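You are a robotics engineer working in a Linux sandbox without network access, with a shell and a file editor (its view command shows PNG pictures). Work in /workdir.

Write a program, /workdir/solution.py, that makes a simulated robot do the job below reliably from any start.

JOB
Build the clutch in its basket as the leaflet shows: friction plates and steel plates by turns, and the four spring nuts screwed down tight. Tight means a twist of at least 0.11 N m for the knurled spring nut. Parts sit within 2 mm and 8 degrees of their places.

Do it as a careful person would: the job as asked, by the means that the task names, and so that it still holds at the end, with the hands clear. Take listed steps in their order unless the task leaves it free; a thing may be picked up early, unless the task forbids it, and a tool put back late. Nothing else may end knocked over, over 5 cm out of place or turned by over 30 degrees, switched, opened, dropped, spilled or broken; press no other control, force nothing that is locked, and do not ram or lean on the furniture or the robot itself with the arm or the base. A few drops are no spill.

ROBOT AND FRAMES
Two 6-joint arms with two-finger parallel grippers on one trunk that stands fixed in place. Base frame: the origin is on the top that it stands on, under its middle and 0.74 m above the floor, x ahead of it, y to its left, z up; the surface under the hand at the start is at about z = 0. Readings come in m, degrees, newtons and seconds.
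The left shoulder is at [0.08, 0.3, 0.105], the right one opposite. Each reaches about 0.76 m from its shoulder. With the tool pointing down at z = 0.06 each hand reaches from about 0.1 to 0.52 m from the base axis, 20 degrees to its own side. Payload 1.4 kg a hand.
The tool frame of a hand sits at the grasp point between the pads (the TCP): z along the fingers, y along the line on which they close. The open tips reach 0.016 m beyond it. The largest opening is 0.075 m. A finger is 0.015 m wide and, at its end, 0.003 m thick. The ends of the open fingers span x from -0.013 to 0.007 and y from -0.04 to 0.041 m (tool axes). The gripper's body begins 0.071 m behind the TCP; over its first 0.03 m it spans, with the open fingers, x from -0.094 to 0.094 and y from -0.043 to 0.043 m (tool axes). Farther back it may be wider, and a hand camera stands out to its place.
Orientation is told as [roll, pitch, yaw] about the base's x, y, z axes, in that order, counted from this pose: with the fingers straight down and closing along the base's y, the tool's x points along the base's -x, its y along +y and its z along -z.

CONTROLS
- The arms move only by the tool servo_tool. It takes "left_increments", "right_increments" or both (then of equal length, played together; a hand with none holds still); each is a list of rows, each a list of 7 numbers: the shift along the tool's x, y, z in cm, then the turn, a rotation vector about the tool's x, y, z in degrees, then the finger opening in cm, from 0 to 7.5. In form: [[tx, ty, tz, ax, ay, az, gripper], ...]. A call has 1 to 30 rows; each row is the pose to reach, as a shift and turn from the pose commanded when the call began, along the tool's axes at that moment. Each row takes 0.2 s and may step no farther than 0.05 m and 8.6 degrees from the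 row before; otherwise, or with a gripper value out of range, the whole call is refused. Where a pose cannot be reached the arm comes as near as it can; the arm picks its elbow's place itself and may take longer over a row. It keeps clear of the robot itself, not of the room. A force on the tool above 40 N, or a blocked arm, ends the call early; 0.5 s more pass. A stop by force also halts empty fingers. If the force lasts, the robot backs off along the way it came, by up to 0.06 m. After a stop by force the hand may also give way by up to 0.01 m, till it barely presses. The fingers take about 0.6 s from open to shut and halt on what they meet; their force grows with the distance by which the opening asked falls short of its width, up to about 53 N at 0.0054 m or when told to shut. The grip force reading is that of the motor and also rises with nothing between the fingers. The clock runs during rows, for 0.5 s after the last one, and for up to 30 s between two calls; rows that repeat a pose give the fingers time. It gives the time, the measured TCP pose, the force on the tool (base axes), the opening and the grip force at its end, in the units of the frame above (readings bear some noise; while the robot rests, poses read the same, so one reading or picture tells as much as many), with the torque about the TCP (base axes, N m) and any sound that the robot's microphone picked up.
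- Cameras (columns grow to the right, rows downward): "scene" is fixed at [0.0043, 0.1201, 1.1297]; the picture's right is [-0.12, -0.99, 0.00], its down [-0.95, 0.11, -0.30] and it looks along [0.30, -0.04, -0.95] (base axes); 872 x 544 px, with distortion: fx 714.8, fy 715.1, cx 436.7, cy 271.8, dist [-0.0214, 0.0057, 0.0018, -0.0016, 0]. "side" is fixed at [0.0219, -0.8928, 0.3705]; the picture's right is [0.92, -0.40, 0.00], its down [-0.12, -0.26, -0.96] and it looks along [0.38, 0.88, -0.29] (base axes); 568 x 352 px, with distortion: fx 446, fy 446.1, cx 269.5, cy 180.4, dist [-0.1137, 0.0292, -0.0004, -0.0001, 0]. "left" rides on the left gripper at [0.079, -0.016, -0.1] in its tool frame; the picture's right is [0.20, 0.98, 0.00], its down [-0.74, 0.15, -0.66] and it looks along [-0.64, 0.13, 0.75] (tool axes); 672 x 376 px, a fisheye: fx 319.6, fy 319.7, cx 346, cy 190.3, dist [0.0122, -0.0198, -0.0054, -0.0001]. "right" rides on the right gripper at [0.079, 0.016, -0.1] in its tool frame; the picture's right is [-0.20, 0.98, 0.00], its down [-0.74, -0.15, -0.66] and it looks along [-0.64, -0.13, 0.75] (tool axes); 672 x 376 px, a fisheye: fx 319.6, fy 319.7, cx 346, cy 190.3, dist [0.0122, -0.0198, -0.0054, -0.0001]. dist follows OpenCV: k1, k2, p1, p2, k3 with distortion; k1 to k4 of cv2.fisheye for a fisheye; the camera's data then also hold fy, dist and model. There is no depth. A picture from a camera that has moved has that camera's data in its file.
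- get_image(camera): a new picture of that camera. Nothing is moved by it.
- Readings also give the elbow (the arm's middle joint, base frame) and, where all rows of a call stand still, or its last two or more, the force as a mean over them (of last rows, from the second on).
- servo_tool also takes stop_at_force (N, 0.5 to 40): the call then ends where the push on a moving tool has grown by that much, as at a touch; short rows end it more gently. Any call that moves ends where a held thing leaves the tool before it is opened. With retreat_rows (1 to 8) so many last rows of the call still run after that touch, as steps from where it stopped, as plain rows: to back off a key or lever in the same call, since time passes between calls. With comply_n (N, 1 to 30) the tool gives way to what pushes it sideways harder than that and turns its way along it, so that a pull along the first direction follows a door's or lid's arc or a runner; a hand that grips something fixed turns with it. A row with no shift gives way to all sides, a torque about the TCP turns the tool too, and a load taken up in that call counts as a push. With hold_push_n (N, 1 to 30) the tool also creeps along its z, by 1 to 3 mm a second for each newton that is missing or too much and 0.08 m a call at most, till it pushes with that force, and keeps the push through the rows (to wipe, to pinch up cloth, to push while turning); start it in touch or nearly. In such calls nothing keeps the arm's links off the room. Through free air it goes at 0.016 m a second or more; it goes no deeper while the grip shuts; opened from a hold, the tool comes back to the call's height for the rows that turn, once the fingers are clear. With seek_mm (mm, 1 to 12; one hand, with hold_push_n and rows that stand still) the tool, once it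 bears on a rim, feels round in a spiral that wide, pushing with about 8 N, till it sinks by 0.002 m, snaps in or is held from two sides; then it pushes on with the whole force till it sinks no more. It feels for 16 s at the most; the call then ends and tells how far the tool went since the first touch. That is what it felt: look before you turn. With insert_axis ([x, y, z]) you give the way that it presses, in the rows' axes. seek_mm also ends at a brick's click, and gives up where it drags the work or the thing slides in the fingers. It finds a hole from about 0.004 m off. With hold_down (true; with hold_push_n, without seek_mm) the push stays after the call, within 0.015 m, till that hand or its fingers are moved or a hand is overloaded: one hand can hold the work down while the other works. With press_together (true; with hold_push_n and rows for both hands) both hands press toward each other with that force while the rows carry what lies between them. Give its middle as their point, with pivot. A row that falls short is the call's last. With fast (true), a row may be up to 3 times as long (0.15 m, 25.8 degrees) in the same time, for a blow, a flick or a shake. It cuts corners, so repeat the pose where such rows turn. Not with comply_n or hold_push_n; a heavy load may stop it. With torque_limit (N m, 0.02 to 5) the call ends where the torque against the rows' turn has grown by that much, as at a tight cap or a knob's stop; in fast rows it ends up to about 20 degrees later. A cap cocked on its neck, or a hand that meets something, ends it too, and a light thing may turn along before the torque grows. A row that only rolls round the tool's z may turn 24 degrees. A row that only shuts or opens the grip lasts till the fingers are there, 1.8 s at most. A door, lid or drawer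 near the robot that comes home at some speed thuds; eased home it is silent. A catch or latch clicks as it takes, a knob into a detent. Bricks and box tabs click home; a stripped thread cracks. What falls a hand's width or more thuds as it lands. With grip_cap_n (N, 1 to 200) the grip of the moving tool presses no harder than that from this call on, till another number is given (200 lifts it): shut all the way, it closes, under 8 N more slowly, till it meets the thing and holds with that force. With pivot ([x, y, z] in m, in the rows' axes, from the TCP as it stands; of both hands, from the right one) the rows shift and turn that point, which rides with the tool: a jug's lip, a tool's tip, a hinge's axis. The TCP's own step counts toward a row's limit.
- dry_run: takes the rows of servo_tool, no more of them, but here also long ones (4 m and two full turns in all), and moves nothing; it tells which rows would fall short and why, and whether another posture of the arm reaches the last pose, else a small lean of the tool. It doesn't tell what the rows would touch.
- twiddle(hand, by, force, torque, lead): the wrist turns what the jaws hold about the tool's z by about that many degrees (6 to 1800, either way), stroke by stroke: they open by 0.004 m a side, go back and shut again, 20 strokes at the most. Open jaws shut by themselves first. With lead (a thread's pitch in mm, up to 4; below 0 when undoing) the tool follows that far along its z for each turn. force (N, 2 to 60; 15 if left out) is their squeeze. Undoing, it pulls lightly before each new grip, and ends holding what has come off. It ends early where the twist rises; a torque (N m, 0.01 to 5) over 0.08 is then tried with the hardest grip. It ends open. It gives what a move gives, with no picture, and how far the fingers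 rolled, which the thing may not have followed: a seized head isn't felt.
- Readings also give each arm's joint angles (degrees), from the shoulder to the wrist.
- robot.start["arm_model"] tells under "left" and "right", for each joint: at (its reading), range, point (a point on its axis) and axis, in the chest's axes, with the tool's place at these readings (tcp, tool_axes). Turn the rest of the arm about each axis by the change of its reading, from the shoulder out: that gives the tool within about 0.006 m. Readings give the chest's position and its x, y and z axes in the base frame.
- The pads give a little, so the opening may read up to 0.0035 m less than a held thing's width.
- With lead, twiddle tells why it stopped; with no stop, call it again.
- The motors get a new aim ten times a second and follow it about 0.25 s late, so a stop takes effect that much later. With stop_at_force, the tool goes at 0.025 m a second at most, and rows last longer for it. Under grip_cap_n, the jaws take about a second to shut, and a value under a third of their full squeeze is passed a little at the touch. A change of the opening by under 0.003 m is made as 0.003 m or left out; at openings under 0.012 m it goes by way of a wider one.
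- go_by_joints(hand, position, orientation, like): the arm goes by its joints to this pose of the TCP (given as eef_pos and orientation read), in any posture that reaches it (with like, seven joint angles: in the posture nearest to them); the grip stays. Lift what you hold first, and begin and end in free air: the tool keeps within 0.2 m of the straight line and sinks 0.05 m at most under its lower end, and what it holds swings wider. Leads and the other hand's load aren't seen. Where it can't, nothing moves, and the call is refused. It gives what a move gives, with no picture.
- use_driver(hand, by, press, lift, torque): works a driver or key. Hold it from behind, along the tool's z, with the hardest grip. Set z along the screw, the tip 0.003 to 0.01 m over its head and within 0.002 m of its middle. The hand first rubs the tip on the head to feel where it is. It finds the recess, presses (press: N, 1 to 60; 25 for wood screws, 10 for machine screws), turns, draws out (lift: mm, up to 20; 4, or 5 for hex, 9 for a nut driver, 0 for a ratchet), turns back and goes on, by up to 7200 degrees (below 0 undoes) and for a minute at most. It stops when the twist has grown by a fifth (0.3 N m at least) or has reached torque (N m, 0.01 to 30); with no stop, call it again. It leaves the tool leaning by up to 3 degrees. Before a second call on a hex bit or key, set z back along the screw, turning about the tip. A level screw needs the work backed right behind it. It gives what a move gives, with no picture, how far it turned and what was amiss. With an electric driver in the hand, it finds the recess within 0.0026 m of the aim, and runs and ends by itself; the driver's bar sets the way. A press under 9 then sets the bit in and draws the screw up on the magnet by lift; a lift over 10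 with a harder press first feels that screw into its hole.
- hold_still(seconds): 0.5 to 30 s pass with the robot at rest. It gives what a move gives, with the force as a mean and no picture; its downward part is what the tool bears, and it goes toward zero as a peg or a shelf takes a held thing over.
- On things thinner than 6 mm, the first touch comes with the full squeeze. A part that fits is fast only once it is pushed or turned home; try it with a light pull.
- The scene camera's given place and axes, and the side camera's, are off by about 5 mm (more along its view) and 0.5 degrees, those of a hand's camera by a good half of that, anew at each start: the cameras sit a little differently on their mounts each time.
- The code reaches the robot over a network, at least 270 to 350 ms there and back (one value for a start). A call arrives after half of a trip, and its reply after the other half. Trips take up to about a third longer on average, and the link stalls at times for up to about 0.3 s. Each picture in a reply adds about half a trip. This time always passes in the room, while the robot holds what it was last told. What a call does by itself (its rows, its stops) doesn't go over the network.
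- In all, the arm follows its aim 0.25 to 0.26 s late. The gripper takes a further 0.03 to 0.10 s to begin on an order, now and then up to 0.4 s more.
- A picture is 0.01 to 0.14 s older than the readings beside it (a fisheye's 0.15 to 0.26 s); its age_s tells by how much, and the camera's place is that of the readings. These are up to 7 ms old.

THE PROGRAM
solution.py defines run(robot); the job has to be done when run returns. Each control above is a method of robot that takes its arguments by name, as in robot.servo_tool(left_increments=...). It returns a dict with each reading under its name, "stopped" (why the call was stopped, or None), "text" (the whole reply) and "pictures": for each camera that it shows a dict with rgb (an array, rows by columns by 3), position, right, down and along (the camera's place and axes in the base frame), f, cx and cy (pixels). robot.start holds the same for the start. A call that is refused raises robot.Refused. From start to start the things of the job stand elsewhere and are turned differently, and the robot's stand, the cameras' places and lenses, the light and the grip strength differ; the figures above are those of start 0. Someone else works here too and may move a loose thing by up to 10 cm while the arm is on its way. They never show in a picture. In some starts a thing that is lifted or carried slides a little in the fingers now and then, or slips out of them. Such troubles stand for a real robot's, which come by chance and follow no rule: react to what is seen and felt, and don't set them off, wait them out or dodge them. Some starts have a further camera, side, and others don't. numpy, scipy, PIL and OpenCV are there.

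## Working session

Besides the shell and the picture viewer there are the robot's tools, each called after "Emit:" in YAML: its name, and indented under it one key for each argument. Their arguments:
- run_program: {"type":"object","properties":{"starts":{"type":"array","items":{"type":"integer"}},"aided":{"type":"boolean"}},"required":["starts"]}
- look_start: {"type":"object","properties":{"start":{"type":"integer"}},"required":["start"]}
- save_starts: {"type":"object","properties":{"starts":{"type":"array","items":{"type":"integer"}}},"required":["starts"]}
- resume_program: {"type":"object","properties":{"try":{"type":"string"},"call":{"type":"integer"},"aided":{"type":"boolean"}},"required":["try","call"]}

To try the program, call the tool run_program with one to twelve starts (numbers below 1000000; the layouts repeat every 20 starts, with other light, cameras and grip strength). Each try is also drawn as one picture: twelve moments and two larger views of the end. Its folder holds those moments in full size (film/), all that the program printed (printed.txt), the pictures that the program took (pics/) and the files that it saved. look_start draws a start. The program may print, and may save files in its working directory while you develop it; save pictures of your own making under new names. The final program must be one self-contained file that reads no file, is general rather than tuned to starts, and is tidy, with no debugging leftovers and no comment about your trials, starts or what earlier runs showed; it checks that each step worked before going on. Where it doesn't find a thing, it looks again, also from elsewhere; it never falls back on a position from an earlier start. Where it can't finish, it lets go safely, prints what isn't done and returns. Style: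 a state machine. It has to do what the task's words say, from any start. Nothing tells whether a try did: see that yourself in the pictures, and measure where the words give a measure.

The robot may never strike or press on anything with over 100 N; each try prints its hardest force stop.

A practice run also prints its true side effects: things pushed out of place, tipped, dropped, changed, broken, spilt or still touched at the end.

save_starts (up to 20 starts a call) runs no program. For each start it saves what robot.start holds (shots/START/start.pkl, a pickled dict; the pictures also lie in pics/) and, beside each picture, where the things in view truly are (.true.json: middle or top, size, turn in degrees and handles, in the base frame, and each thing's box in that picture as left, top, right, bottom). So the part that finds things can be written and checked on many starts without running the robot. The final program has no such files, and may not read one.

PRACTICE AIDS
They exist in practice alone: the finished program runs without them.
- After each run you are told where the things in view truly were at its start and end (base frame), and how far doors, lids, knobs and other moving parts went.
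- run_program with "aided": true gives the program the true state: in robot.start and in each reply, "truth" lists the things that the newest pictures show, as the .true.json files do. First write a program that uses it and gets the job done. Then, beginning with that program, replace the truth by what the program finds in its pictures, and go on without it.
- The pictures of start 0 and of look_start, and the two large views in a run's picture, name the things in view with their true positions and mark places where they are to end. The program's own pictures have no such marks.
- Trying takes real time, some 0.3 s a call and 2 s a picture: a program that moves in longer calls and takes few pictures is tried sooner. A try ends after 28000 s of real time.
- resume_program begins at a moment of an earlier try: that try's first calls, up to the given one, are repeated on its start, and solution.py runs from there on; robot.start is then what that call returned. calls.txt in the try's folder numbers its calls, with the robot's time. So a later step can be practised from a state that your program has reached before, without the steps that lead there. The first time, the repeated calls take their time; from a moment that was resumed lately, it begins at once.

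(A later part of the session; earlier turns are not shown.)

```bash
cd /workdir; cat src/c_view.py src/d_hand.py src/d_kin.py src/e_arm.py
```

```text
from b_shape import *


# ---------------------------------------------------------------- fitting shapes to pictures

WOOD = np.array([0.17, 0.32])  # its usual log ratios of red to green and of green to blue


def camera_frame(picture):
    axes = np.array([picture["right"], picture["down"], picture["along"]]).T
    return frame(Rot.from_matrix(axes).as_matrix(), np.array(picture["position"]) * 1000)


class View:
    """A picture with its lens, the camera's pose and the pixels that may be used."""

    def __init__(self, picture):
        self.rgb = picture["rgb"]
        self.size = np.array(self.rgb.shape[1::-1])
        self.focal = np.array([picture["f"], picture.get("fy", picture["f"])])
        self.centre = np.array([picture["cx"], picture["cy"]])
        self.dist = np.array(picture.get("dist", [0.0] * 5), float)
        self.fisheye = picture.get("model") == "fisheye"
        self.pose = camera_frame(picture)
        self.tone = cv2.GaussianBlur(np.sqrt(self.rgb.astype(np.float32) + 10) * 22, (0, 0), 0.6)
        self.free = np.ones(self.rgb.shape[:2], np.uint8)
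        self.directions = self.colours = None

    def lens(self, points):
        """Pixels of points that are given in the camera's frame."""
        d, flat = self.dist, points[..., :2]
        if self.fisheye:
            radius = norm(flat) + 1e-9
            angle = np.arctan2(radius, points[..., 2])
            square = np.minimum(angle ** 2, 2)
            flat = flat * (angle * np.polyval([d[3], d[2], d[1], d[0], 1], square) / radius)[..., None]
        else:
            flat = flat / np.maximum(points[..., 2:], 1)
            square = np.minimum((flat ** 2).sum(-1, keepdims=True), 1)
            flat = flat * (np.polyval([d[4], d[1], d[0], 1], square) + 2 * flat @ d[[3, 2], None]) + square * d[[3, 2]]
        return flat * self.focal + self.centre

    def pixels(self, points):
        return self.lens((points - self.pose[:3, 3]) @ self.pose[:3, :3])

    def rays(self, pixels):
        pixels = np.reshape(pixels, (-1, 1, 2)).astype(float)
        K = np.r_[np.c_[np.diag(self.focal), self.centre], [Z]]
        flat = (cv2.fisheye.undistortPoints if self.fisheye else cv2.undistortPoints)(pixels, K, self.dist)
        return unit(np.c_[flat.reshape(-1, 2), np.ones(len(pixels))]) @ self.pose[:3, :3].T

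    def ground(self, pixels, z):
        """Where the rays through these pixels meet the height z."""
        rays = self.rays(pixels)
        return self.pose[:3, 3] + rays * (z - self.pose[2, 3]) / np.minimum(rays[:, 2:], -1e-3)

    def usable(self, pixels):
        column, row = np.moveaxis(np.clip(pixels.round().astype(int), 0, self.size - 1), -1, 0)
        return (self.free[row, column] > 0) & ((pixels > 4) & (pixels < self.size - 5)).all(-1)

    def cover(self, pixels, grow=7):
        hull = cv2.convexHull(pixels.round().astype(np.int32))
        cv2.fillConvexPoly(self.free, hull, 0)
        cv2.polylines(self.free, [hull], True, 0, grow)

    def colour(self, name):
        """How much each pixel looks like this colour, 0 to 1; hues count from that of the wood."""
        def ramp(value, low, high):
            return np.clip((value - low) / (high - low), 0, 1)

        if self.colours is None:
            logs = np.log(cv2.GaussianBlur(self.rgb.astype(np.float32), (0, 0), 0.7) + 6)
            hue = logs[..., :2] - logs[..., 1:]
            wood = (self.free > 0) & (norm(hue - WOOD) < 0.2)
            hue -= np.median(hue[wood], 0) if wood.sum() > 5000 else np.float32(WOOD)
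            wood = (norm(hue) < 0.11).astype(np.float32)[..., None]
            hue -= cv2.blur(hue * wood, (61, 61)) / (cv2.blur(wood, (61, 61))[..., None] + 0.05)
            red, yellow = hue[..., 0], hue[..., 1]
            self.colours = {"grey": ramp(-red - yellow, 0.1, 0.3), "blue": ramp(-red - yellow, 0.6, 0.9),
                            "brass": ramp(yellow - red / 2, 0.12, 0.34) * ramp(red, 0.35, 0.25),
                            "brown": ramp(red - yellow / 3, 0.05, 0.15) * ramp(red, 0.6, 0.4),
                            "red": ramp(red, 0.4, 0.7) * ramp(yellow, 0.25, 0.1)}
        return self.colours[name] * self.free

    def outline(self, shape, T, others=()):
        """The shape's edge points that this picture shows, with their tangents."""
        eye = carry(inv(T), self.pose[None, :3, 3])[0]
        points, tangents = shape.edges(eye)
        world = carry(T, points)
        keep = self.usable(self.pixels(world)) & (norm(np.cross(tangents, unit(eye - points))) > 0.3)
        keep[keep] = ~shape.hides(points[keep], eye)
        for other, place in others:
            local = carry(inv(place), np.vstack([self.pose[:3, 3], world[keep]]))
            keep[keep] = ~other.hides(local[1:], local[0])
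        return points[keep], tangents[keep]

    def normals(self, T, points, tangents):
        """Pixels of edge points, the edge's normal there, and its shift per twist of the shape."""
        near = self.pixels(carry(T, points + 0.01 * np.r_[[0 * X], np.eye(3)][:, None]))
        slope = np.moveaxis(near[1:] - near[0], 0, 1) / 0.01
        normals = unit((tangents[:, None] @ slope)[:, 0, ::-1] * [-1, 1])
        shift = (slope @ normals[..., None])[..., 0]
        return near[0], normals, np.c_[shift, np.cross(points, shift)]

    def nearest_edges(self, pixels, normals, reach):
        """The distance along each normal to the best edge within reach, and its strength."""
        steps = np.arange(-np.ceil(reach) - 2, np.ceil(reach) + 2.1, 0.5)
        profile = 0
        for aside in (-1, 0, 1):
            at = (pixels + aside * normals[:, ::-1] * [1, -1])[:, None] + normals[:, None] * steps[:, None]
            profile = profile + cv2.remap(self.tone, at.astype(np.float32), None, cv2.INTER_CUBIC,
                                          borderMode=cv2.BORDER_REPLICATE) / 3
        slope = norm(profile[:, 2:] - profile[:, :-2])
        before, here, after = slope[:, :-2], slope[:, 1:-1], slope[:, 2:]
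        offset = steps[2:-2] + 0.25 * (before - after) / np.minimum(before - 2 * here + after, -1e-6)
        peak = (here >= before) & (here > after) & (np.abs(offset) <= reach)
        offset, strength = offset * peak, here ** 2 / (here ** 2 + 100) * peak
        best = np.arange(len(pixels)), (strength * np.exp(-(offset / reach) ** 2)).argmax(1)
        return offset[best], strength[best]

    def agreement(self, pixels, normals):
        """How well the picture has edges with these normals at these pixels, on average."""
        if self.directions is None:
            smooth = cv2.GaussianBlur(self.tone, (0, 0), 0.8)
            gx, gy = cv2.Sobel(smooth, cv2.CV_32F, 1, 0) / 8, cv2.Sobel(smooth, cv2.CV_32F, 0, 1) / 8
            xx, xy, yy = (gx * gx).sum(2), (gx * gy).sum(2), (gy * gy).sum(2)
            maps = np.array([cv2.GaussianBlur(((xx * c * c + 2 * xy * c * s + yy * s * s) / (xx + yy + 25)) ** 2, (0, 0), 1.2)
                             for c, s in around(1, 0, 16)[:8].astype(np.float32)])
            self.directions = (maps - maps.mean(0)) * self.free
        bins = np.round(np.arctan2(normals[:, 1], normals[:, 0]) / (np.pi / 8)).astype(int) % 8
        column, row = np.moveaxis(np.clip(pixels.round().astype(int), 0, self.size - 1), -1, 0)
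        return self.directions[bins, row, column].mean(-1)

    def likeness(self, shape, T, others=()):
        """How well the picture's edges agree with a shape at this pose."""
        points, tangents = self.outline(shape, T, others)
        return self.agreement(*self.normals(T, points, tangents)[:2]) if len(points) >= 8 else 0.0


class Fit:
    def __init__(self, pose, score=0.0, information=None, count=0):
        self.pose, self.score, self.information, self.count = pose, score, information, count


def fit(shape, T, views, spread, reaches=(6, 4, 3, 2, 2, 1.5, 1.5), others=()):
    """Draws a shape onto the edges of the pictures; spread: how far it may stray, as a twist."""
    start, prior = T, np.diag(np.asarray(spread, float) ** -2)
    for step, reach in enumerate(reaches):
        if step % 3 == 0:
            seen = [(view, *view.outline(shape, T, others)) for view in views]
            seen = [item for item in seen if len(item[1]) >= 8]
        if not seen:
            return Fit(T)
        found = []
        for view, points, tangents in seen:
            pixels, normals, slope = view.normals(T, points, tangents)
            found.append((slope, *view.nearest_edges(pixels, normals, reach)))
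        slope, offset, strength = map(np.concatenate, zip(*found))
        strayed, change = to_twist(inv(start) @ T), np.zeros(6)
        for _ in range(4):
            weighed = slope.T * strength / (1 + ((offset - slope @ change) / (0.3 * reach)) ** 2)
            change = np.linalg.solve(weighed @ slope + prior, weighed @ offset - prior @ strayed)
        T = T @ from_twist(change)
    score = np.mean(strength * np.exp(-(offset - slope @ change) ** 2 / 0.8))
    return Fit(T, score, weighed @ slope, len(offset))


def scan(shape, guesses, view, radius, step, others=(), keep=3):
    """Slides each guessed pose about on the level, and gives the best matches."""
    ticks = np.arange(-radius, radius + 0.01, step)
    shifts = np.stack(np.meshgrid(ticks, ticks, 0), -1).reshape(-1, 3)
    ranked = []
    for T in guesses:
        points, tangents = view.outline(shape, T, others)
        if len(points) >= 8:
            thin = max(1, len(points) // 120)
            normals = view.normals(T, points[::thin], tangents[::thin])[1]
            scores = view.agreement(view.pixels(carry(T, points[::thin]) + shifts[:, None]), normals)
            ranked.append((scores.max(), shifted(T, shifts[scores.argmax()])))
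    return [T for _, T in sorted(ranked, key=lambda item: -item[0])[:keep]]
from c_view import *


# ---------------------------------------------------------------- the gripper, in the tool's frame

TIP = 15.5
FINGER = np.array([  # z, x of the far edge, thickness; the edge beside the camera is straight
    [TIP, -5.9, 2.5], [14.0, -7.3, 3.0], [-1.85, -22.5, 5.8], [-5.85, -26.3, 6.5], [-11.3, -30.6, 7.5],
    [-27.85, -43.7, 14.4], [-45.85, -60.0, 21.9], [-54.0, -70.0, 27.0], [-71.0, -90.0, 22.0]])
FINGER_BACK = 5.7


def finger_slice(z, width, side):
    """The corners of a finger's cross-section: inner back, outer back, outer far, inner far."""
    far, thick = (np.interp(-z, -FINGER[:, 0], FINGER[:, k]) for k in (1, 2))
    inner, outer = side * (width / 2 - 0.1 + (16 - z) * 0.041), side * (width / 2 + thick)
    return np.array([[FINGER_BACK, inner, z], [FINGER_BACK, outer, z], [far, outer, z], [far, inner, z]])


def finger_outline(width, eye_y):
    s = Shape()
    for side in (1, -1):
        slices = [finger_slice(z, width, side) for z in FINGER[:7, 0]]
        for a, b in zip(slices, slices[1:]):
            s.line(a[1], b[1], 2 + int(a[0, 2] - b[0, 2]) // 3)
        s.line(slices[0][0] + side * 0.5 * Y, slices[0][1] - side * Y, 4)
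        if width / 2 - side * eye_y > 7:
            for a, b in ((slices[0][0], slices[0][3]), (slices[0][3], slices[3][3]), (slices[3][3], slices[5][3])):
                s.line(a, b, 8)
        elif width / 2 - side * eye_y < -3:
            s.line(slices[0][0], slices[5][0], 12)
    return s


def cover_hand(view, eye, width):
    """Takes the gripper and the lens's dark corners out of a hand camera's picture."""
    view.free[:] = 0
    cv2.circle(view.free, view.centre.astype(int), int(1.02 * view.focal[0]), 1, -1)
    for side in (1, -1):
        corners = [view.lens(carry(inv(eye), finger_slice(z, width, side))) for z in FINGER[:, 0]]
        for a, b in zip(corners, corners[1:]):
            view.cover(np.vstack([a, b]), 6)
    body = np.array([[x, y, z] for x in (-94, -40, 0) for y in np.linspace(-50, 50, 5) for z in (-63, -100)])
    view.cover(view.lens(carry(inv(eye), body)))


def hand_points(width):
    """Points on the fingers, and on the gripper's body, camera and wrist."""
    fingers = []
    for side in (1, -1):
        for z in (TIP, 11, 5, -2, -10, -19, -30, -45, -60):
            a, b, c, d = finger_slice(z, width, side)
            share = np.linspace(0, 1, 3 if z > 0 else 5)[:, None]
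            thin = side * (width / 2 + min(abs(c[1]) - width / 2, 8))
            fingers += [b + ([c[0], thin, z] - b) * share, a + (d - a) * share[[0, 1, -1]]]
    body = [[x, y, -68] for x in (-94, -70, -45, -20, 5) for y in (-45, -22, 0, 22, 45)]
    body += [[x, y, z] for x, z in ((-94, -130), (-80, -200), (-44, -240), (5, -200)) for y in (-40, 0, 40)]
    body += [[x, y, z] for x, z in ((66, -90), (96, -86), (108, -115)) for y in (-36, 0, 36)]
    return np.vstack(fingers), np.array(body, float)
from a_geom import *


# ---------------------------------------------------------------- kinematics

class Chain:
    """One arm's joints: turn of the base, three pitches, the wrist's swing and its roll."""

    def __init__(self, model, chest):
        used = [0, 1, 3, 4, 5, 6]
        points = (np.array(model["point"])[used] + chest) * 1000
        axes = unit(np.array(model["axis"])[used])
        tool = frame(Rot.from_matrix(np.array(model["tool_axes"]).T).as_matrix(),
                     (np.array(model["tcp"]) + chest) * 1000)
        wrist = points[5] + axes[5] * ((points[4] - points[5]) @ axes[5])
        self.base = np.r_[points[0, :2], points[1, 2]]
        self.shoulder = norm(points[1] - self.base)
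        self.links = norm(np.diff([*points[1:4], wrist], axis=0))
        self.hand = (tool[:3, 3] - wrist) @ tool[:3, :3]
        q = self.joints(tool)
        sign = np.sign((self.pose(q, axes=True)[2] * axes).sum(1))
        spans = (np.array(model["range"]) - np.array(model["at"])[:, None])[used] * DEG
        self.low, self.high = np.sort(q[:, None] + sign[:, None] * spans).T

    def pose(self, q, axes=False):
        """The tool's pose; with axes, also a point on each joint's axis and its direction."""
        turn = about(Z, q[..., 0])
        pitch = np.cumsum(q[..., 1:4], -1)
        links = self.links[:, None] * np.stack([np.cos(pitch), 0 * pitch, -np.sin(pitch)], -1)
        plane = np.concatenate([0 * links[..., :1, :], np.cumsum(links, -2)], -2) + self.shoulder * X
        points = plane @ np.swapaxes(turn, -1, -2) + self.base
        fore = turn @ about(Y, pitch[..., 2] - np.pi / 2)
        R = fore @ about(X, q[..., 4]) @ about(Z, q[..., 5]) @ DOWN
        T = frame(R, points[..., 3, :] + R @ self.hand)
        if not axes:
            return T
        points = points[..., [0, 0, 1, 2, 3, 3], :]
        points[..., 0, :] = self.base
        side = turn[..., 1]
        return T, points, np.stack([turn[..., 2], side, side, side, fore[..., 0], -R[..., 2]], -2)

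    def joints(self, T):
        """Joint angles for a pose, elbow up; out of reach, the arm comes out straight."""
        wrist = T[..., :3, 3] - T[..., :3, :3] @ self.hand - self.base
        turn = np.arctan2(wrist[..., 1], wrist[..., 0])
        M = about(Z, -turn) @ T[..., :3, :3] @ DOWN
        pitch = np.arctan2(M[..., 0, 2], M[..., 2, 2]) + np.pi / 2
        upper, lower, last = self.links
        out = norm(wrist[..., :2]) - self.shoulder - last * np.cos(pitch)
        drop = -wrist[..., 2] - last * np.sin(pitch)
        elbow = np.arccos(np.clip((out ** 2 + drop ** 2 - upper ** 2 - lower ** 2) / (2 * upper * lower), -1, 1))
        lift = np.arctan2(drop, out) - np.arctan2(lower * np.sin(elbow), upper + lower * np.cos(elbow))
        return np.stack([turn, lift, elbow, pitch - lift - elbow, -np.arcsin(np.clip(M[..., 1, 2], -1, 1)),
                         np.arctan2(M[..., 1, 0], M[..., 1, 1])], -1)

    def weight(self, q):
        """The rough torque that the arm's own weight puts on each joint, N m."""
        T, points, axes = self.pose(q, axes=True)
        ends = np.concatenate([points[..., 1:5, :], T[..., None, :3, 3]], -2)
        middles = (ends[..., 1:, :] + ends[..., :-1, :]) / 2
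        borne = np.triu(np.ones((4, 4)))[[0, 0, 1, 2, 3, 3]] * [1.5, 1.0, 0.5, 0.9]
        moment = borne @ middles - borne.sum(1)[:, None] * points
        return (np.cross(moment, -9.8e-3 * Z) * axes).sum(-1)

    def margin(self, q):
        return np.minimum(q - self.low, self.high - q).min(-1)
from c_view import *
from d_kin import *


# ---------------------------------------------------------------- moving an arm

STICK = np.array([0.2, 0.52, 0.33, 0.2, 0.33, 0.26]) * DEG  # lag of a moving joint, from friction
ROW_SHIFT, ROW_TURN = 32.0, 7.0 * DEG
OPEN = 75.0


class Arm:
    """Takes true poses, and makes up for the errors of the readings and for the joints' friction.

    errors: shift and turn of the base (6), zero offsets (6) and give under weight (6) of the
    joints, shift of the fingers (3), shift and turn of the camera on its mount (6).
    """

    def __init__(self, robot, side):
        self.robot, self.side = robot, side
        self.sign = 1 if side == "left" else -1
        self.chain = Chain(robot.start["arm_model"][side], np.array(robot.start["chest position"]))
        self.errors = np.zeros(27)
        self.sag = np.zeros(6)
        self.grip = OPEN
        self.read(robot.start)
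        self.mount = inv(self.chain.pose(self.q)) @ camera_frame(robot.start["pictures"][side])
        self.command, self.wanted, self.sure = None, self.q, False

    def read(self, reply):
        turn = Rot.from_euler("xyz", reply[self.side + "_orientation"], degrees=True).as_matrix()
        self.q = self.chain.joints(frame(turn @ DOWN, np.array(reply[self.side + "_eef_pos"]) * 1000))
        self.width = reply[self.side + "_gripper_width"] * 1000
        self.reply = reply

    def footing(self, errors):
        return frame(p=self.chain.base) @ from_twist(errors[..., :6]) @ frame(p=-self.chain.base)

    def pose(self, q=None, errors=None):
        q = self.q if q is None else q
        errors = self.errors if errors is None else errors
        true = q + errors[..., 6:12] + errors[..., 12:18] * self.chain.weight(q)
        return self.footing(errors) @ self.chain.pose(true) @ frame(p=errors[..., 18:21])

    def eye(self, errors=None):
        """The camera's pose in the tool's frame."""
        return self.mount @ from_twist((self.errors if errors is None else errors)[..., 21:])

    def joints(self, T):
        true = self.chain.joints(inv(self.footing(self.errors)) @ T @ frame(p=-self.errors[18:21])) - self.errors[6:12]
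        return true - self.errors[12:18] * self.chain.weight(true)

    def eased(self, T):
        """Leans the tool outward about its grasp point as far as the wrist needs."""
        for _ in range(5):
            q = self.joints(T)
            excess = np.maximum(q[..., 3] - self.chain.high[3] + 4 * DEG, 0)
            T = frame(rotation(-excess[..., None] * about(Z, q[..., 0])[..., 1]) @ T[..., :3, :3], T[..., :3, 3])
        return T

    def strain(self, T):
        """What it costs to come near the joints' ends with a pose; infinite beyond them."""
        q = self.joints(T)
        margin = np.minimum(self.chain.margin(q), q[..., 2] - 8 * DEG) / DEG
        return np.where(margin > 2.5, np.maximum(8 - margin, 0) ** 2 / 60, np.inf)

    def rejoin(self):
        """Gives the arm a known command again; only in free air."""
        goal = self.eased(self.chain.pose(self.q))
        angles = Rot.from_matrix(goal[:3, :3] @ DOWN).as_euler("xyz", degrees=True)
        self.read(self.robot.go_by_joints(hand=self.side, position=(goal[:3, 3] / 1000).tolist(),
                                          orientation=angles.tolist()))
        self.command, self.wanted, self.sure = goal, self.chain.joints(goal), True

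    def play(self, commands, **options):
        """Sends poses as rows; tells whether they all ran."""
        for first in range(0, len(commands), 30):
            part = commands[first:first + 30]
            steps = to_twist(inv(self.command) @ part)
            rows = np.c_[steps[:, :3] / 10, steps[:, 3:] / DEG, np.full(len(part), self.grip / 10)]
            self.read(self.robot.servo_tool(**{self.side + "_increments": rows.tolist()}, **options))
            self.command = part[-1]
            lag = to_twist(inv(part[-1]) @ self.chain.pose(self.q))
            if self.reply["stopped"] or norm(lag[:3]) > 28 or norm(lag[3:]) > 6 * DEG:
                self.command, self.wanted = self.chain.pose(self.q), self.q
                self.sure = False
                return False
        return True

    def follow(self, path, free=True, pace=1.0, rest=2, **options):
        """Moves through true poses; in free air the lag that is left teaches the joints' sag."""
        before = self.q
        wanted = np.vstack([before, self.joints(np.reshape(path, (-1, 4, 4)))])
        poses = self.chain.pose(wanted)
        legs = to_twist(inv(poses[:-1]) @ poses[1:])
        length = np.r_[0, np.cumsum(np.maximum(norm(legs[:, :3]) / ROW_SHIFT, norm(legs[:, 3:]) / ROW_TURN) + 1e-6)]
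        count = int(np.ceil(length[-1] / pace))
        marks = np.r_[0, 0.3, np.arange(1, count + 1), count + 0.5, count + 0.8] / (count + 0.8) * length[-1]
        wanted = np.stack([np.interp(marks, length, column) for column in wanted.T], 1)
        lead, leads = np.zeros(6), []
        for step in np.diff(wanted, axis=0):
            lead = np.clip(lead + step / (0.12 * DEG), -1, 1)
            leads.append(lead)
        commands = np.clip(wanted[1:] + self.sag + STICK * leads, self.chain.low + 0.3 * DEG, self.chain.high - 0.3 * DEG)
        commands = np.vstack([commands] + [commands[-1]] * rest)
        if not self.play(self.chain.pose(commands), **options):
            return False
        self.wanted = wanted[-1]
        if free and rest:
            lag = commands[-1] - self.q
            moved = np.abs(self.q - before) > 0.15 * DEG
            self.sag = np.where(moved, self.sag + 0.6 * (lag - STICK * lead - self.sag),
                                np.clip(self.sag, lag - STICK, lag + STICK)).clip(-2.5 * DEG, 2.5 * DEG)
        return True

    def line(self, goal, **options):
        return self.follow(between(self.pose(), goal, np.linspace(0.2, 1, 5)), **options)

    def set_grip(self, opening, rows=4, **options):
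        self.grip = float(np.clip(opening, 0, OPEN))
        return self.play(np.array([self.command] * rows), **options)
```

```bash
cd /workdir; cat src/f_calib.py src/g_world.py src/h_scene.py src/i_close.py
```

```text
from d_hand import *
from e_arm import *


# ---------------------------------------------------------------- learning the arms' errors

ERROR_SPREAD = np.r_[[8] * 3, [0.015] * 3, [0.05] * 6, [0.012] * 6, [1.5] * 3, [2.5] * 3, [0.004] * 3]
LOOSE = np.r_[[10.0] * 3, [0.1] * 3]


def take_view(arm, picture):
    view = View(picture)
    view.arm, view.q, view.width = arm, arm.q, arm.width
    place_view(view)
    return view


def place_view(view):
    view.pose = view.arm.pose(view.q) @ view.arm.eye()
    view.directions = None
    cover_hand(view, view.arm.eye(), view.width)


def whitener(information, floor):
    """Scales a twist's residual by how well a fit knows it."""
    covariance = np.linalg.inv(information + 1e-3 * np.diag(LOOSE ** -2)) + np.diag(np.square(floor))
    return np.linalg.inv(np.linalg.cholesky(covariance))


class Calibration:
    """Finds both arms' errors from how level things of known height look from many postures."""

    def __init__(self, arms):
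        self.arms = arms
        self.sightings = {arm: [] for arm in arms}
        self.mounts = {}
        self.places = {}

    def fit_mount(self, arm, views):
        """Where the camera sits, from the outline of the fingers at several openings."""
        T, prior = inv(arm.mount), np.diag(ERROR_SPREAD[21:] ** -2)
        outlines = [finger_outline(view.width, arm.mount[1, 3]) for view in views]
        for reach in (18, 14, 10, 8, 6, 5, 4, 3, 2, 2, 1.5):
            found = []
            for view, outline in zip(views, outlines):
                pixels, normals, slope = view.normals(view.pose @ T, outline.points, outline.tangents)
                found.append((slope, *view.nearest_edges(pixels, normals, reach)))
            slope, offset, strength = map(np.concatenate, zip(*found))
            strayed, change = to_twist(arm.mount @ T), np.zeros(6)
            for _ in range(4):
                weighed = slope.T * strength / (1 + ((offset - slope @ change) / (0.3 * reach)) ** 2)
                change = np.linalg.solve(weighed @ slope + prior, weighed @ offset - prior @ strayed)
            T = T @ from_twist(change)
        self.mounts[arm] = inv(T), whitener(weighed @ slope / 4, [0.15] * 3 + [0.002] * 3)
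        arm.errors[21:] = to_twist(inv(T @ arm.mount))
        return np.mean(strength * np.exp(-(offset - slope @ change) ** 2 / 0.8))

    def add(self, view, key, found, z):
        if key not in self.places:
            self.places[key] = np.array([*found.pose[:2, 3], z, yaw_of(found.pose)])
        self.sightings[view.arm].append((key, view.q, inv(view.pose) @ found.pose,
                                         whitener(found.information, [0.3] * 3 + [0.002] * 3)))

    def place(self, key):
        return level(*self.places[key])

    def solve(self, rounds=4):
        keys = list(self.places)
        size = 27 * len(self.arms) + 3 * len(keys)
        nudge = np.r_[ERROR_SPREAD, 5, 5, 0.05] * 1e-3
        trials = np.vstack([np.zeros(30), np.diag(nudge)])[:, None]
        for _ in range(rounds):
            normal, pull = np.eye(size) * 1e-6, np.zeros(size)

            def take(columns, values):
                slope = ((values[1:len(columns) + 1] - values[0]) / nudge[:len(columns), None]).T
                weight = 1 / (1 + values[0] @ values[0] / 12)
                normal[np.ix_(columns, columns)] += weight * slope.T @ slope
                pull[columns] -= weight * slope.T @ values[0]

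            for number, arm in enumerate(self.arms):
                own = np.arange(27) + 27 * number
                errors = arm.errors + trials[..., :27]
                normal[own, own] += ERROR_SPREAD ** -2
                pull[own] -= arm.errors * ERROR_SPREAD ** -2
                if arm in self.mounts:
                    eye, scale = self.mounts[arm]
                    take(own, to_twist(eye @ inv(arm.eye(errors[:, 0]))) @ scale.T)
                if self.sightings[arm]:
                    names, q, seen, scales = zip(*self.sightings[arm])
                    places = np.array([self.places[name] for name in names]) + np.insert(trials[..., 27:], 2, 0, -1)
                    cameras = arm.pose(np.array(q), errors) @ arm.eye(errors)
                    misses = to_twist(inv(cameras @ np.array(seen)) @ level(*np.moveaxis(places, -1, 0)))
                    for k, name in enumerate(names):
                        take(np.r_[own, size - 3 * (len(keys) - keys.index(name)) + np.arange(3)], misses[:, k] @ scales[k].T)
            change = np.linalg.solve(normal, pull)
            for number, arm in enumerate(self.arms):
                arm.errors = arm.errors + change[27 * number:][:27]
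            for key, step in zip(keys, change[27 * len(self.arms):].reshape(-1, 3)):
                self.places[key] = self.places[key] + np.insert(step, 2, 0)
from f_calib import *


# ---------------------------------------------------------------- the things on the bench

class Kind:
    """period: the turn that leaves it the same, 0 if round; rest: its origin's height when it stands."""

    def __init__(self, name, shape, colour=None, count=1, period=360, rest=0.0):
        self.name, self.shape, self.colour, self.count = name, shape, colour, count
        self.period, self.rest = period * DEG, rest
        rims = [(around(tube[3], 0, 12 if tube[3] < 20 else 24) + tube[:2], z) for tube in shape.tubes for z in tube[4:6]]
        hull = [np.insert(rim, 2, z, 1) for rim, z in rims]
        signs = np.stack(np.meshgrid(*[(-1, 1)] * 3), -1).reshape(-1, 3)
        self.hull = np.vstack(hull + [middle + half * signs for middle, half in shape.blocks])
        self.size = norm(self.hull).max()
        self.radius = norm(self.hull[:, :2]).max()


BASKET = Kind("basket", basket_shape(), "grey", period=180)
HUB = Kind("hub", hub_shape(), "grey", period=90)
FRICTION = Kind("friction plate", friction_shape(), "brown", 4, 60)
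STEEL = Kind("steel plate", steel_shape(), "grey", 3, 30)
PRESSURE = Kind("pressure plate", pressure_shape(), "red", period=90)
SPACER = Kind("spacer", bush_shape(9.6, 16, 4), "brass", 1, 0, 4)
BEARING = Kind("bearing", bush_shape(3.85, 12.9, 6, (6.4, 10.3)), "grey", 1, 0, 6)
PIN = Kind("pin", pin_shape(), "grey", 1, 0, 13)
SPRING = Kind("spring", bush_shape(5.85, 8, 11.25, rounded=1.2), "blue", 4, 0, 11.1)
NUT = Kind("nut", bush_shape(3.15, 10.05, 6), "brass", 4, 0, 6)
LEAFLET = Kind("leaflet", leaflet_shape())
TRAYS = {side: Kind("tray", tray_shape(side)) for side in (1, -1)}
FITTINGS = {side: Kind("fittings", fittings_shape(side)) for side in (1, -1)}
LARGE, SMALL = (HUB, PRESSURE, FRICTION, STEEL), (SPRING, SPACER, NUT, BEARING, PIN)


class Thing:
    """close: a hand's camera has measured it; seen: where the scene camera last had it."""

    def __init__(self, kind, pose):
        self.kind, self.pose = kind, pose
        self.close, self.seen = False, pose[:3, 3]

    @property
    def at(self):
        return self.pose[:3, 3]

    def distance(self, points):
        if self.kind in SMALL and not self.close:
            return np.maximum(norm((points - self.at)[..., :2]) - self.kind.size, points[..., 2] - TRAY_TOP - 2 * self.kind.size)
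        return self.kind.shape.distance((points - self.at) @ self.pose[:3, :3])

    def bounds(self):
        if self.kind in SMALL:
            return self.at - 2 * self.kind.size, self.at + 2 * self.kind.size
        hull = carry(self.pose, self.kind.hull)
        return hull.min(0) - 1, hull.max(0) + 1


def gaps(things, points, reach, slack=0.0):
    """The least distance of each set of points from the bench and from each thing, up to reach."""
    found = [(points[..., 2] - slack).min(-1)]
    slack = np.broadcast_to(slack, points.shape[:-1])
    first, last = points.reshape(-1, 3).min(0), points.reshape(-1, 3).max(0)
    for thing in things:
        low, high = thing.bounds() + np.array([[-1], [1]]) * (reach + slack.max())
        if (low < last).all() and (high > first).all():
            near = ((points > low) & (points < high)).all(-1)
            distances = np.full(near.shape, float(reach))
            distances[near] = thing.distance(points[near]) - slack[near]
            found.append(distances.min(-1))
    return np.minimum(found, reach)


def stands(arms):
    """The arms' feet and the camera's pole."""
    s = Shape()
    for arm in arms:
        s.tube(0, 50, 0, 400, arm.chain.base[:2])
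        s.block((*arm.chain.base[:2], 0), (38, 103, 6))
    s.tube(0, 54, 0, 20)
    s.tube(0, 36, 0, 700)
    return Thing(Kind("stand", s), level())


def hiders(things):
    return [(thing.kind.shape, thing.pose) for thing in things]
from g_world import *


# ---------------------------------------------------------------- searching the scene camera's picture

CELL = 2.0
FIELD = np.stack(np.meshgrid(np.arange(0, 780, CELL), np.arange(-640, 640, CELL), 15, indexing="ij"), -1)[:, :, 0]
BANDS = {  # colour, inner and outer radius, weight
    BASKET: [("grey", 0, 74, 0.7), ("blue", 66, 100, 2.0), ("grey", 110, 122, -0.5)],
    HUB: [("grey", 0, 51, 1.0), ("grey", 58, 68, -0.7)],
    PRESSURE: [("red", 0, 51, 1.0), ("red", 58, 66, -0.7)],
    FRICTION: [("brown", 43, 53, 1.0), ("brown", 30, 39, -0.7), ("brown", 57, 64, -0.7)],
    STEEL: [("grey", 43, 52, 1.0), ("grey", 0, 34, -0.8), ("grey", 57, 63, -0.5)]}
FLAT = np.array([8, 8, 0.5, 0.005, 0.005, 0.1])  # how far a level thing may stray in a fit


class Scene:
    """A picture of the whole bench; what has been found in it is struck out."""

    def __init__(self, picture, correction, arms):
        self.view = View(picture)
        self.view.pose = self.view.pose @ correction
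        self.grid = self.view.pixels(FIELD).astype(np.float32)
        self.open = np.zeros(self.view.free.shape, np.uint8)
        cv2.fillPoly(self.open, [self.grid[[15, 15, -15, -15], [0, -1, -1, 0]].astype(np.int32)], 1)
        ball = np.array([[x, y, z] for x in (-1, 1) for y in (-1, 1) for z in (-1, 1)])
        for arm in arms:
            tool, joints, _ = arm.chain.pose(arm.q, axes=True)
            self.strike(joints[0] + ball * [40, 105, 0] - joints[0, 2] * Z)
            links = [joints[0] * [1, 1, 0], *joints[1:5]]
            for a, b in zip(links, links[1:]):
                self.strike(np.vstack([a + ball * [42, 42, 25], b + ball * [42, 42, 25]]))
            self.strike(carry(tool, np.vstack(hand_points(arm.width))))
        self.strike(np.vstack([np.c_[around(58, 0, 12), np.full(12, z)] for z in (0, 25)]))

    def realigned(self, seen, true):
        """The change of the camera's pose that shows the true places where things were seen."""
        pixels, change, spread = self.view.pixels(np.array(seen)), np.zeros(6), np.r_[[8] * 3, [0.012] * 3]
        for attempt in range(8):
            trials = self.view.pose @ from_twist(change + np.vstack([np.zeros(6), np.diag(spread) * 1e-3]))
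            misses = (self.view.lens(carry(inv(trials), np.array(true))) - pixels).reshape(7, -1) / 0.6
            slope = (misses[1:] - misses[0]) * 1e3
            weighed = slope / (1 + misses[0] ** 2 / 9 * (attempt > 0))
            change -= spread * np.linalg.solve(weighed @ slope.T + np.eye(6), weighed @ misses[0] + change / spread)
        return from_twist(change)

    def strike(self, points, grow=1):
        hull = cv2.convexHull(self.view.pixels(points).round().astype(np.int32))
        cv2.fillConvexPoly(self.open, hull, 0)
        cv2.polylines(self.open, [hull], True, 0, grow)

    def strike_thing(self, thing):
        if thing.kind in (FRICTION, STEEL):
            rim = self.view.pixels(carry(thing.pose, np.c_[around(48, 0, 36), np.ones(36)]))
            cv2.polylines(self.open, [rim.round().astype(np.int32)], True, 0, 15)
            for tab in around(57, 0, 6) if thing.kind is FRICTION else []:
                self.strike(carry(thing.pose, np.c_[tab + around(8, 0, 8), np.ones(8)]))
        else:
            self.strike(carry(thing.pose, thing.kind.hull[:8] if thing.kind is LEAFLET else thing.kind.hull), 3)

    def plan(self, colour, struck=True):
        """A colour's map, seen from straight above."""
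        return cv2.remap(self.view.colour(colour) * (self.open if struck else 1), self.grid, None, cv2.INTER_LINEAR)

    def match(self, kind, guesses, radius, spread=FLAT, others=()):
        fits = [fit(kind.shape, T, [self.view], spread, (3, 2, 2, 1.5, 1.5), others)
                for T in scan(kind.shape, guesses, self.view, radius, 2, others)]
        return max(fits, key=lambda found: found.score, default=Fit(guesses[0]))

    def leaflet(self):
        grey, best = self.plan("grey", False), (-np.inf,)
        ahead, aside = np.mgrid[-30:31, -125:126] * CELL
        for yaw in np.arange(-20, 21, 4) * DEG:
            x, y = ahead * np.cos(yaw) + aside * np.sin(yaw), aside * np.cos(yaw) - ahead * np.sin(yaw)
            depth = np.minimum(x, 208 + 0.15 * x - np.abs(y))
            bands = [(low < depth) & (depth < low + 12) for low in (0, -12)]
            scores = cv2.filter2D(grey, -1, bands[0] / bands[0].sum() - bands[1] / bands[1].sum())
            best = max(best, (scores.max(), yaw, scores.argmax()))
        foot = self.view.ground(self.grid.reshape(-1, 2)[best[2]], 0)[0]
        guesses = [level(*foot, best[1] + turn * DEG) @ frame(about(Y, LEAFLET_LEAN)) for turn in (-2, 0, 2)]
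        return Thing(LEAFLET, self.match(LEAFLET, guesses, 8, [5, 8, 3, 0.01, 0.08, 0.03]).pose) if best[0] > 0.4 else None

    def large(self, kind, count):
        """The best matches for a large part, by colour first and then by its edges."""
        radii, scores = norm(np.moveaxis(np.mgrid[-62:63, -62:63], 0, -1)) * CELL, 0
        for colour, inner, outer, weight in BANDS[kind]:
            band = (inner <= radii) & (radii < outer)
            scores = scores + cv2.filter2D(self.plan(colour), -1, band * weight / band.sum())
        found = []
        while len(found) < count and scores.max() > 0.45:
            index = np.unravel_index(scores.argmax(), scores.shape)
            scores[norm(FIELD - FIELD[index]) < 30] = 0
            base = RAIL_TOP * (kind not in (BASKET, HUB))
            x, y, _ = self.view.ground(self.grid[index], base + kind.hull[:, 2].max() / 5)[0]
            guesses = level(x, y, base, np.arange(0, kind.period, 6 * DEG))
            best = self.match(kind, guesses, 8, LOOSE * [1, 1, 0.1, 1, 1, 1] if kind is PRESSURE else FLAT)
            found.append(Thing(kind, best.pose))
            self.strike_thing(found[-1])
        return found

    def tray(self, side, plates):
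        """A tray's pose, from the square that its plates lie on and then from its own edges."""
        cells = np.c_[around(PITCH / 2 ** 0.5, 45, 4), np.zeros(4)]
        spots = np.array([plate.at * [1, 1, 0] for plate in plates])
        poses = np.array([level(*spot, yaw) @ level(*-cell)
                          for spot in spots for cell in cells for yaw in np.arange(-30, 30) * DEG])
        misses = spots[:, None] - carry(poses, cells)[:, None]
        best = (np.minimum(norm(misses).min(2), 15) ** 2).sum(1).argmin()
        return shifted(poses[best], misses[best][norm(misses[best]) < 15].mean(0))

    def small(self, kind, count):
        """Blobs of a small part's colour, the likeliest in size first."""
        share = self.view.colour(kind.colour) * self.open
        if kind.colour == "grey":
            share = share * (cv2.dilate(self.view.colour("blue") * self.open, np.ones((5, 5))) < 0.8)
        ranked = []
        for contour in cv2.findContours((share > 0.5).astype(np.uint8), cv2.RETR_EXTERNAL, cv2.CHAIN_APPROX_NONE)[0]:
            rim = self.view.ground(contour[:, 0], TRAY_TOP + 5)
            middle, sides, _ = cv2.minAreaRect(rim[:, :2].astype(np.float32))
            miss = abs(min(sides) + 1 - 2 * kind.radius) + max(0, max(sides) - 2 * kind.size)
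            if miss < 7 and len(contour) >= 8:
                ranked.append((miss + max(0, abs(middle[1]) - 450) / 10, middle, rim))
        found = []
        for miss, middle, rim in sorted(ranked, key=lambda item: item[0])[:count]:
            self.strike(rim, 3)
            found.append(Thing(kind, level(*middle, TRAY_TOP + 5)))
        return found
from h_scene import *


# ---------------------------------------------------------------- measuring with a hand's camera

GOOD = 0.4  # the score of a fit that can be trusted
FLIP = frame(about(X, np.pi))
SPIRAL = np.arange(90) + 0.5
AXES = about(Z, SPIRAL * 2.39996)[..., 0] * np.sqrt(1 - (1 - SPIRAL / 45) ** 2)[:, None] + Z * (1 - SPIRAL / 45)[:, None]


def in_sight(thing, view, share=0.4):
    return (norm(thing.at - view.pose[:3, 3]) < 290
            and len(view.outline(thing.kind.shape, thing.pose)[0]) > share * len(thing.kind.shape.points))


def measure_large(kind, guess, view, radius, rises=(0,), turns=(0,), tilts=(0,), others=(), spread=LOOSE):
    """The best fit of a large part near a guessed pose."""
    leans = [frame(about(axis, tilt * DEG)) for tilt in tilts for axis in np.c_[around(1, 0, 6), np.zeros(6)][:6 if tilt else 1]]
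    guesses = [shifted(guess, Z * rise) @ lean @ level(yaw=turn * DEG) for rise in rises for turn in turns for lean in leans]
    fits = [fit(kind.shape, T, [view], spread, others=others) for T in scan(kind.shape, guesses, view, radius, 1.5, others)]
    best = max(fits, key=lambda found: found.score, default=Fit(guess))
    return fit(kind.shape, best.pose, [view], spread, (3, 2, 1.5), others)


def find_blob(kind, near, view, things, reach):
    """The outline of the patch of a small part's colour that lies nearest to a point."""
    mask = (view.colour(kind.colour) > 0.5).astype(np.uint8)
    if kind.colour == "grey":
        mask[cv2.dilate(view.colour("blue"), np.ones((7, 7))) > 0.8] = 0
    centre, scale = view.pixels(near), view.focal[0] / norm(near - view.pose[:3, 3])
    close = np.hypot(columns - centre[0], rows - centre[1]) < (reach + 2 * kind.size) * scale
    mask[rows[~close], columns[~close]] = 0
    if close.any() and kind.colour != "brass":
        pixels = np.c_[columns[close], rows[close]]
        heights = np.arange(TRAY_TOP + 12, -1, -3) if kind.colour == "blue" else np.arange(70, -1, -2)
        points = np.array([view.ground(pixels, z) for z in heights])
        for thing in things:
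            if kind.colour == "grey" and thing.kind in (BASKET, LEAFLET, *LARGE) and norm(thing.at - near) < thing.kind.size + 70:
                column, row = pixels[(thing.distance(points) < 1.5).any(0)].T
                mask[row, column] = 0
    mask = cv2.morphologyEx(mask, cv2.MORPH_CLOSE, np.ones((3, 3)))
    mask = cv2.morphologyEx(mask, cv2.MORPH_OPEN, np.ones((3, 3)))
    best = (reach, None)
    for contour in cv2.findContours(mask, cv2.RETR_EXTERNAL, cv2.CHAIN_APPROX_NONE)[0]:
        hull = cv2.convexHull(contour)
        size = np.sqrt(cv2.contourArea(hull) / np.pi) / scale / kind.radius
        if 0.6 < size < 1.9:
            best = min(best, (norm(centroid(hull) - centre) / scale, hull), key=lambda item: item[0])
    return best[1]


def centroid(hull):
    moments = cv2.moments(hull.astype(np.float32))
    return np.array([moments["m10"], moments["m01"]]) / (moments["m00"] + 1e-9)


def overlap(kind, T, view, blob):
    """How well a pose's silhouette covers a blob; bright steel mirrors the wood, so its blob is smaller."""
    hull = cv2.convexHull(view.pixels(carry(T, kind.hull)).astype(np.float32))
    common = cv2.intersectConvexConvex(hull, blob.astype(np.float32))[0]
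    spare = (cv2.contourArea(hull) - common) * (0.25 if kind.colour == "grey" else 1)
    return common / (cv2.contourArea(blob) + spare)


def fuse(fits, floor):
    """The mean of several fits of a round part, each weighed by what it knows."""
    first, normal, pull = fits[0].pose, 0, 0
    for found in fits:
        turn = np.kron(np.eye(2), first[:3, :3].T @ found.pose[:3, :3])
        scale = whitener(found.information, floor) @ turn.T
        relative = inv(first) @ found.pose
        normal = normal + scale.T @ scale
        pull = pull + scale.T @ scale @ to_twist(frame(tipped(relative[:3, 2]), relative[:3, 3]))
    return first @ from_twist(np.linalg.solve(normal, pull))


def measure_small(kind, near, views, things, reach=22):
    """A small part's pose, however it lies, from pictures taken from different sides."""
    others = hiders(thing for thing in things if thing.kind in (BASKET, *LARGE) and norm(thing.at - near) < 150)
    blobs = [(view, find_blob(kind, near, view, things, reach)) for view in views]
    blobs = [(view, blob) for view, blob in blobs if blob is not None]
    if len(blobs) < 2:
        return Fit(level(*near))
    normal, pull = np.eye(3) / 100, near / 100
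    for view, blob in blobs:
        across = np.eye(3) - np.outer(*[view.rays(centroid(blob))[0]] * 2)
        normal, pull = normal + across, pull + across @ view.pose[:3, 3]
    middle = np.linalg.solve(normal, pull)
    axes = np.vstack([Z, np.c_[around(1, 0, 24), np.zeros(24)][:24 if kind is PIN else 12], AXES[:90 if kind is PIN else 45]])
    rated = []
    for axis in axes:
        T = frame(tipped(axis), middle)
        poses = [(scan(kind.shape, [T], view, 4, 1, others) or [T])[0] for view, _ in blobs]
        rated.append((sum(overlap(kind, pose, view, blob) + view.likeness(kind.shape, pose, others)
                          for pose, (view, blob) in zip(poses, blobs)), poses))
    best = Fit(level(*near))
    for _, poses in rated[:1] + sorted(rated[1:], key=lambda item: -item[0])[:5]:
        for lean in (0.15, 0.02):
            fits = [fit(kind.shape, pose, [view], [3, 3, 3, lean, lean, 0.01], (3, 2, 2, 1.5), others)
                    for pose, (view, _) in zip(poses, blobs)]
            if any(found.information is None for found in fits):
                break
            T = fuse(fits, [0.7] * 3 + [0.03] * 3)
            poses = [frame(T[:3, :3], found.pose[:3, 3]) for found in fits]
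        else:
            score = np.mean([found.score * overlap(kind, found.pose, view, blob) ** 0.7 for found, (view, blob) in zip(fits, blobs)])
            best = max(best, Fit(T, score + 0.03 * (abs(wrap(tilt_of(T), 90 * DEG)) < 8 * DEG)), key=lambda found: found.score)
    return best


def resting(kind, T, trays):
    """Sets a measured small part down on the surface under it, squarely if it stands or lies."""
    axis = T[:3, 2] * (-1 if kind is not PIN and T[2, 2] < 0 else 1)
    tilt, heading = np.arccos(np.clip(axis[2], -1, 1)), np.arctan2(axis[1], axis[0])
    if abs(wrap(tilt, 90 * DEG)) < 8 * DEG:
        tilt -= wrap(tilt, 90 * DEG)
    T = level(*T[:3, 3], heading) @ frame(about(Y, tilt))
    lowest = carry(T, kind.hull)[:, 2].min()
    on_tray = min(tray.distance(T[:3, 3] * [1, 1, 0]) for tray in trays)
    floors = [z for z, there in ((0, on_tray > -8), (TRAY_TOP, on_tray < 6)) if there]
    rise = min((z - lowest for z in floors), key=abs)
    return shifted(T, Z * rise * (abs(rise) < 5.5))
```

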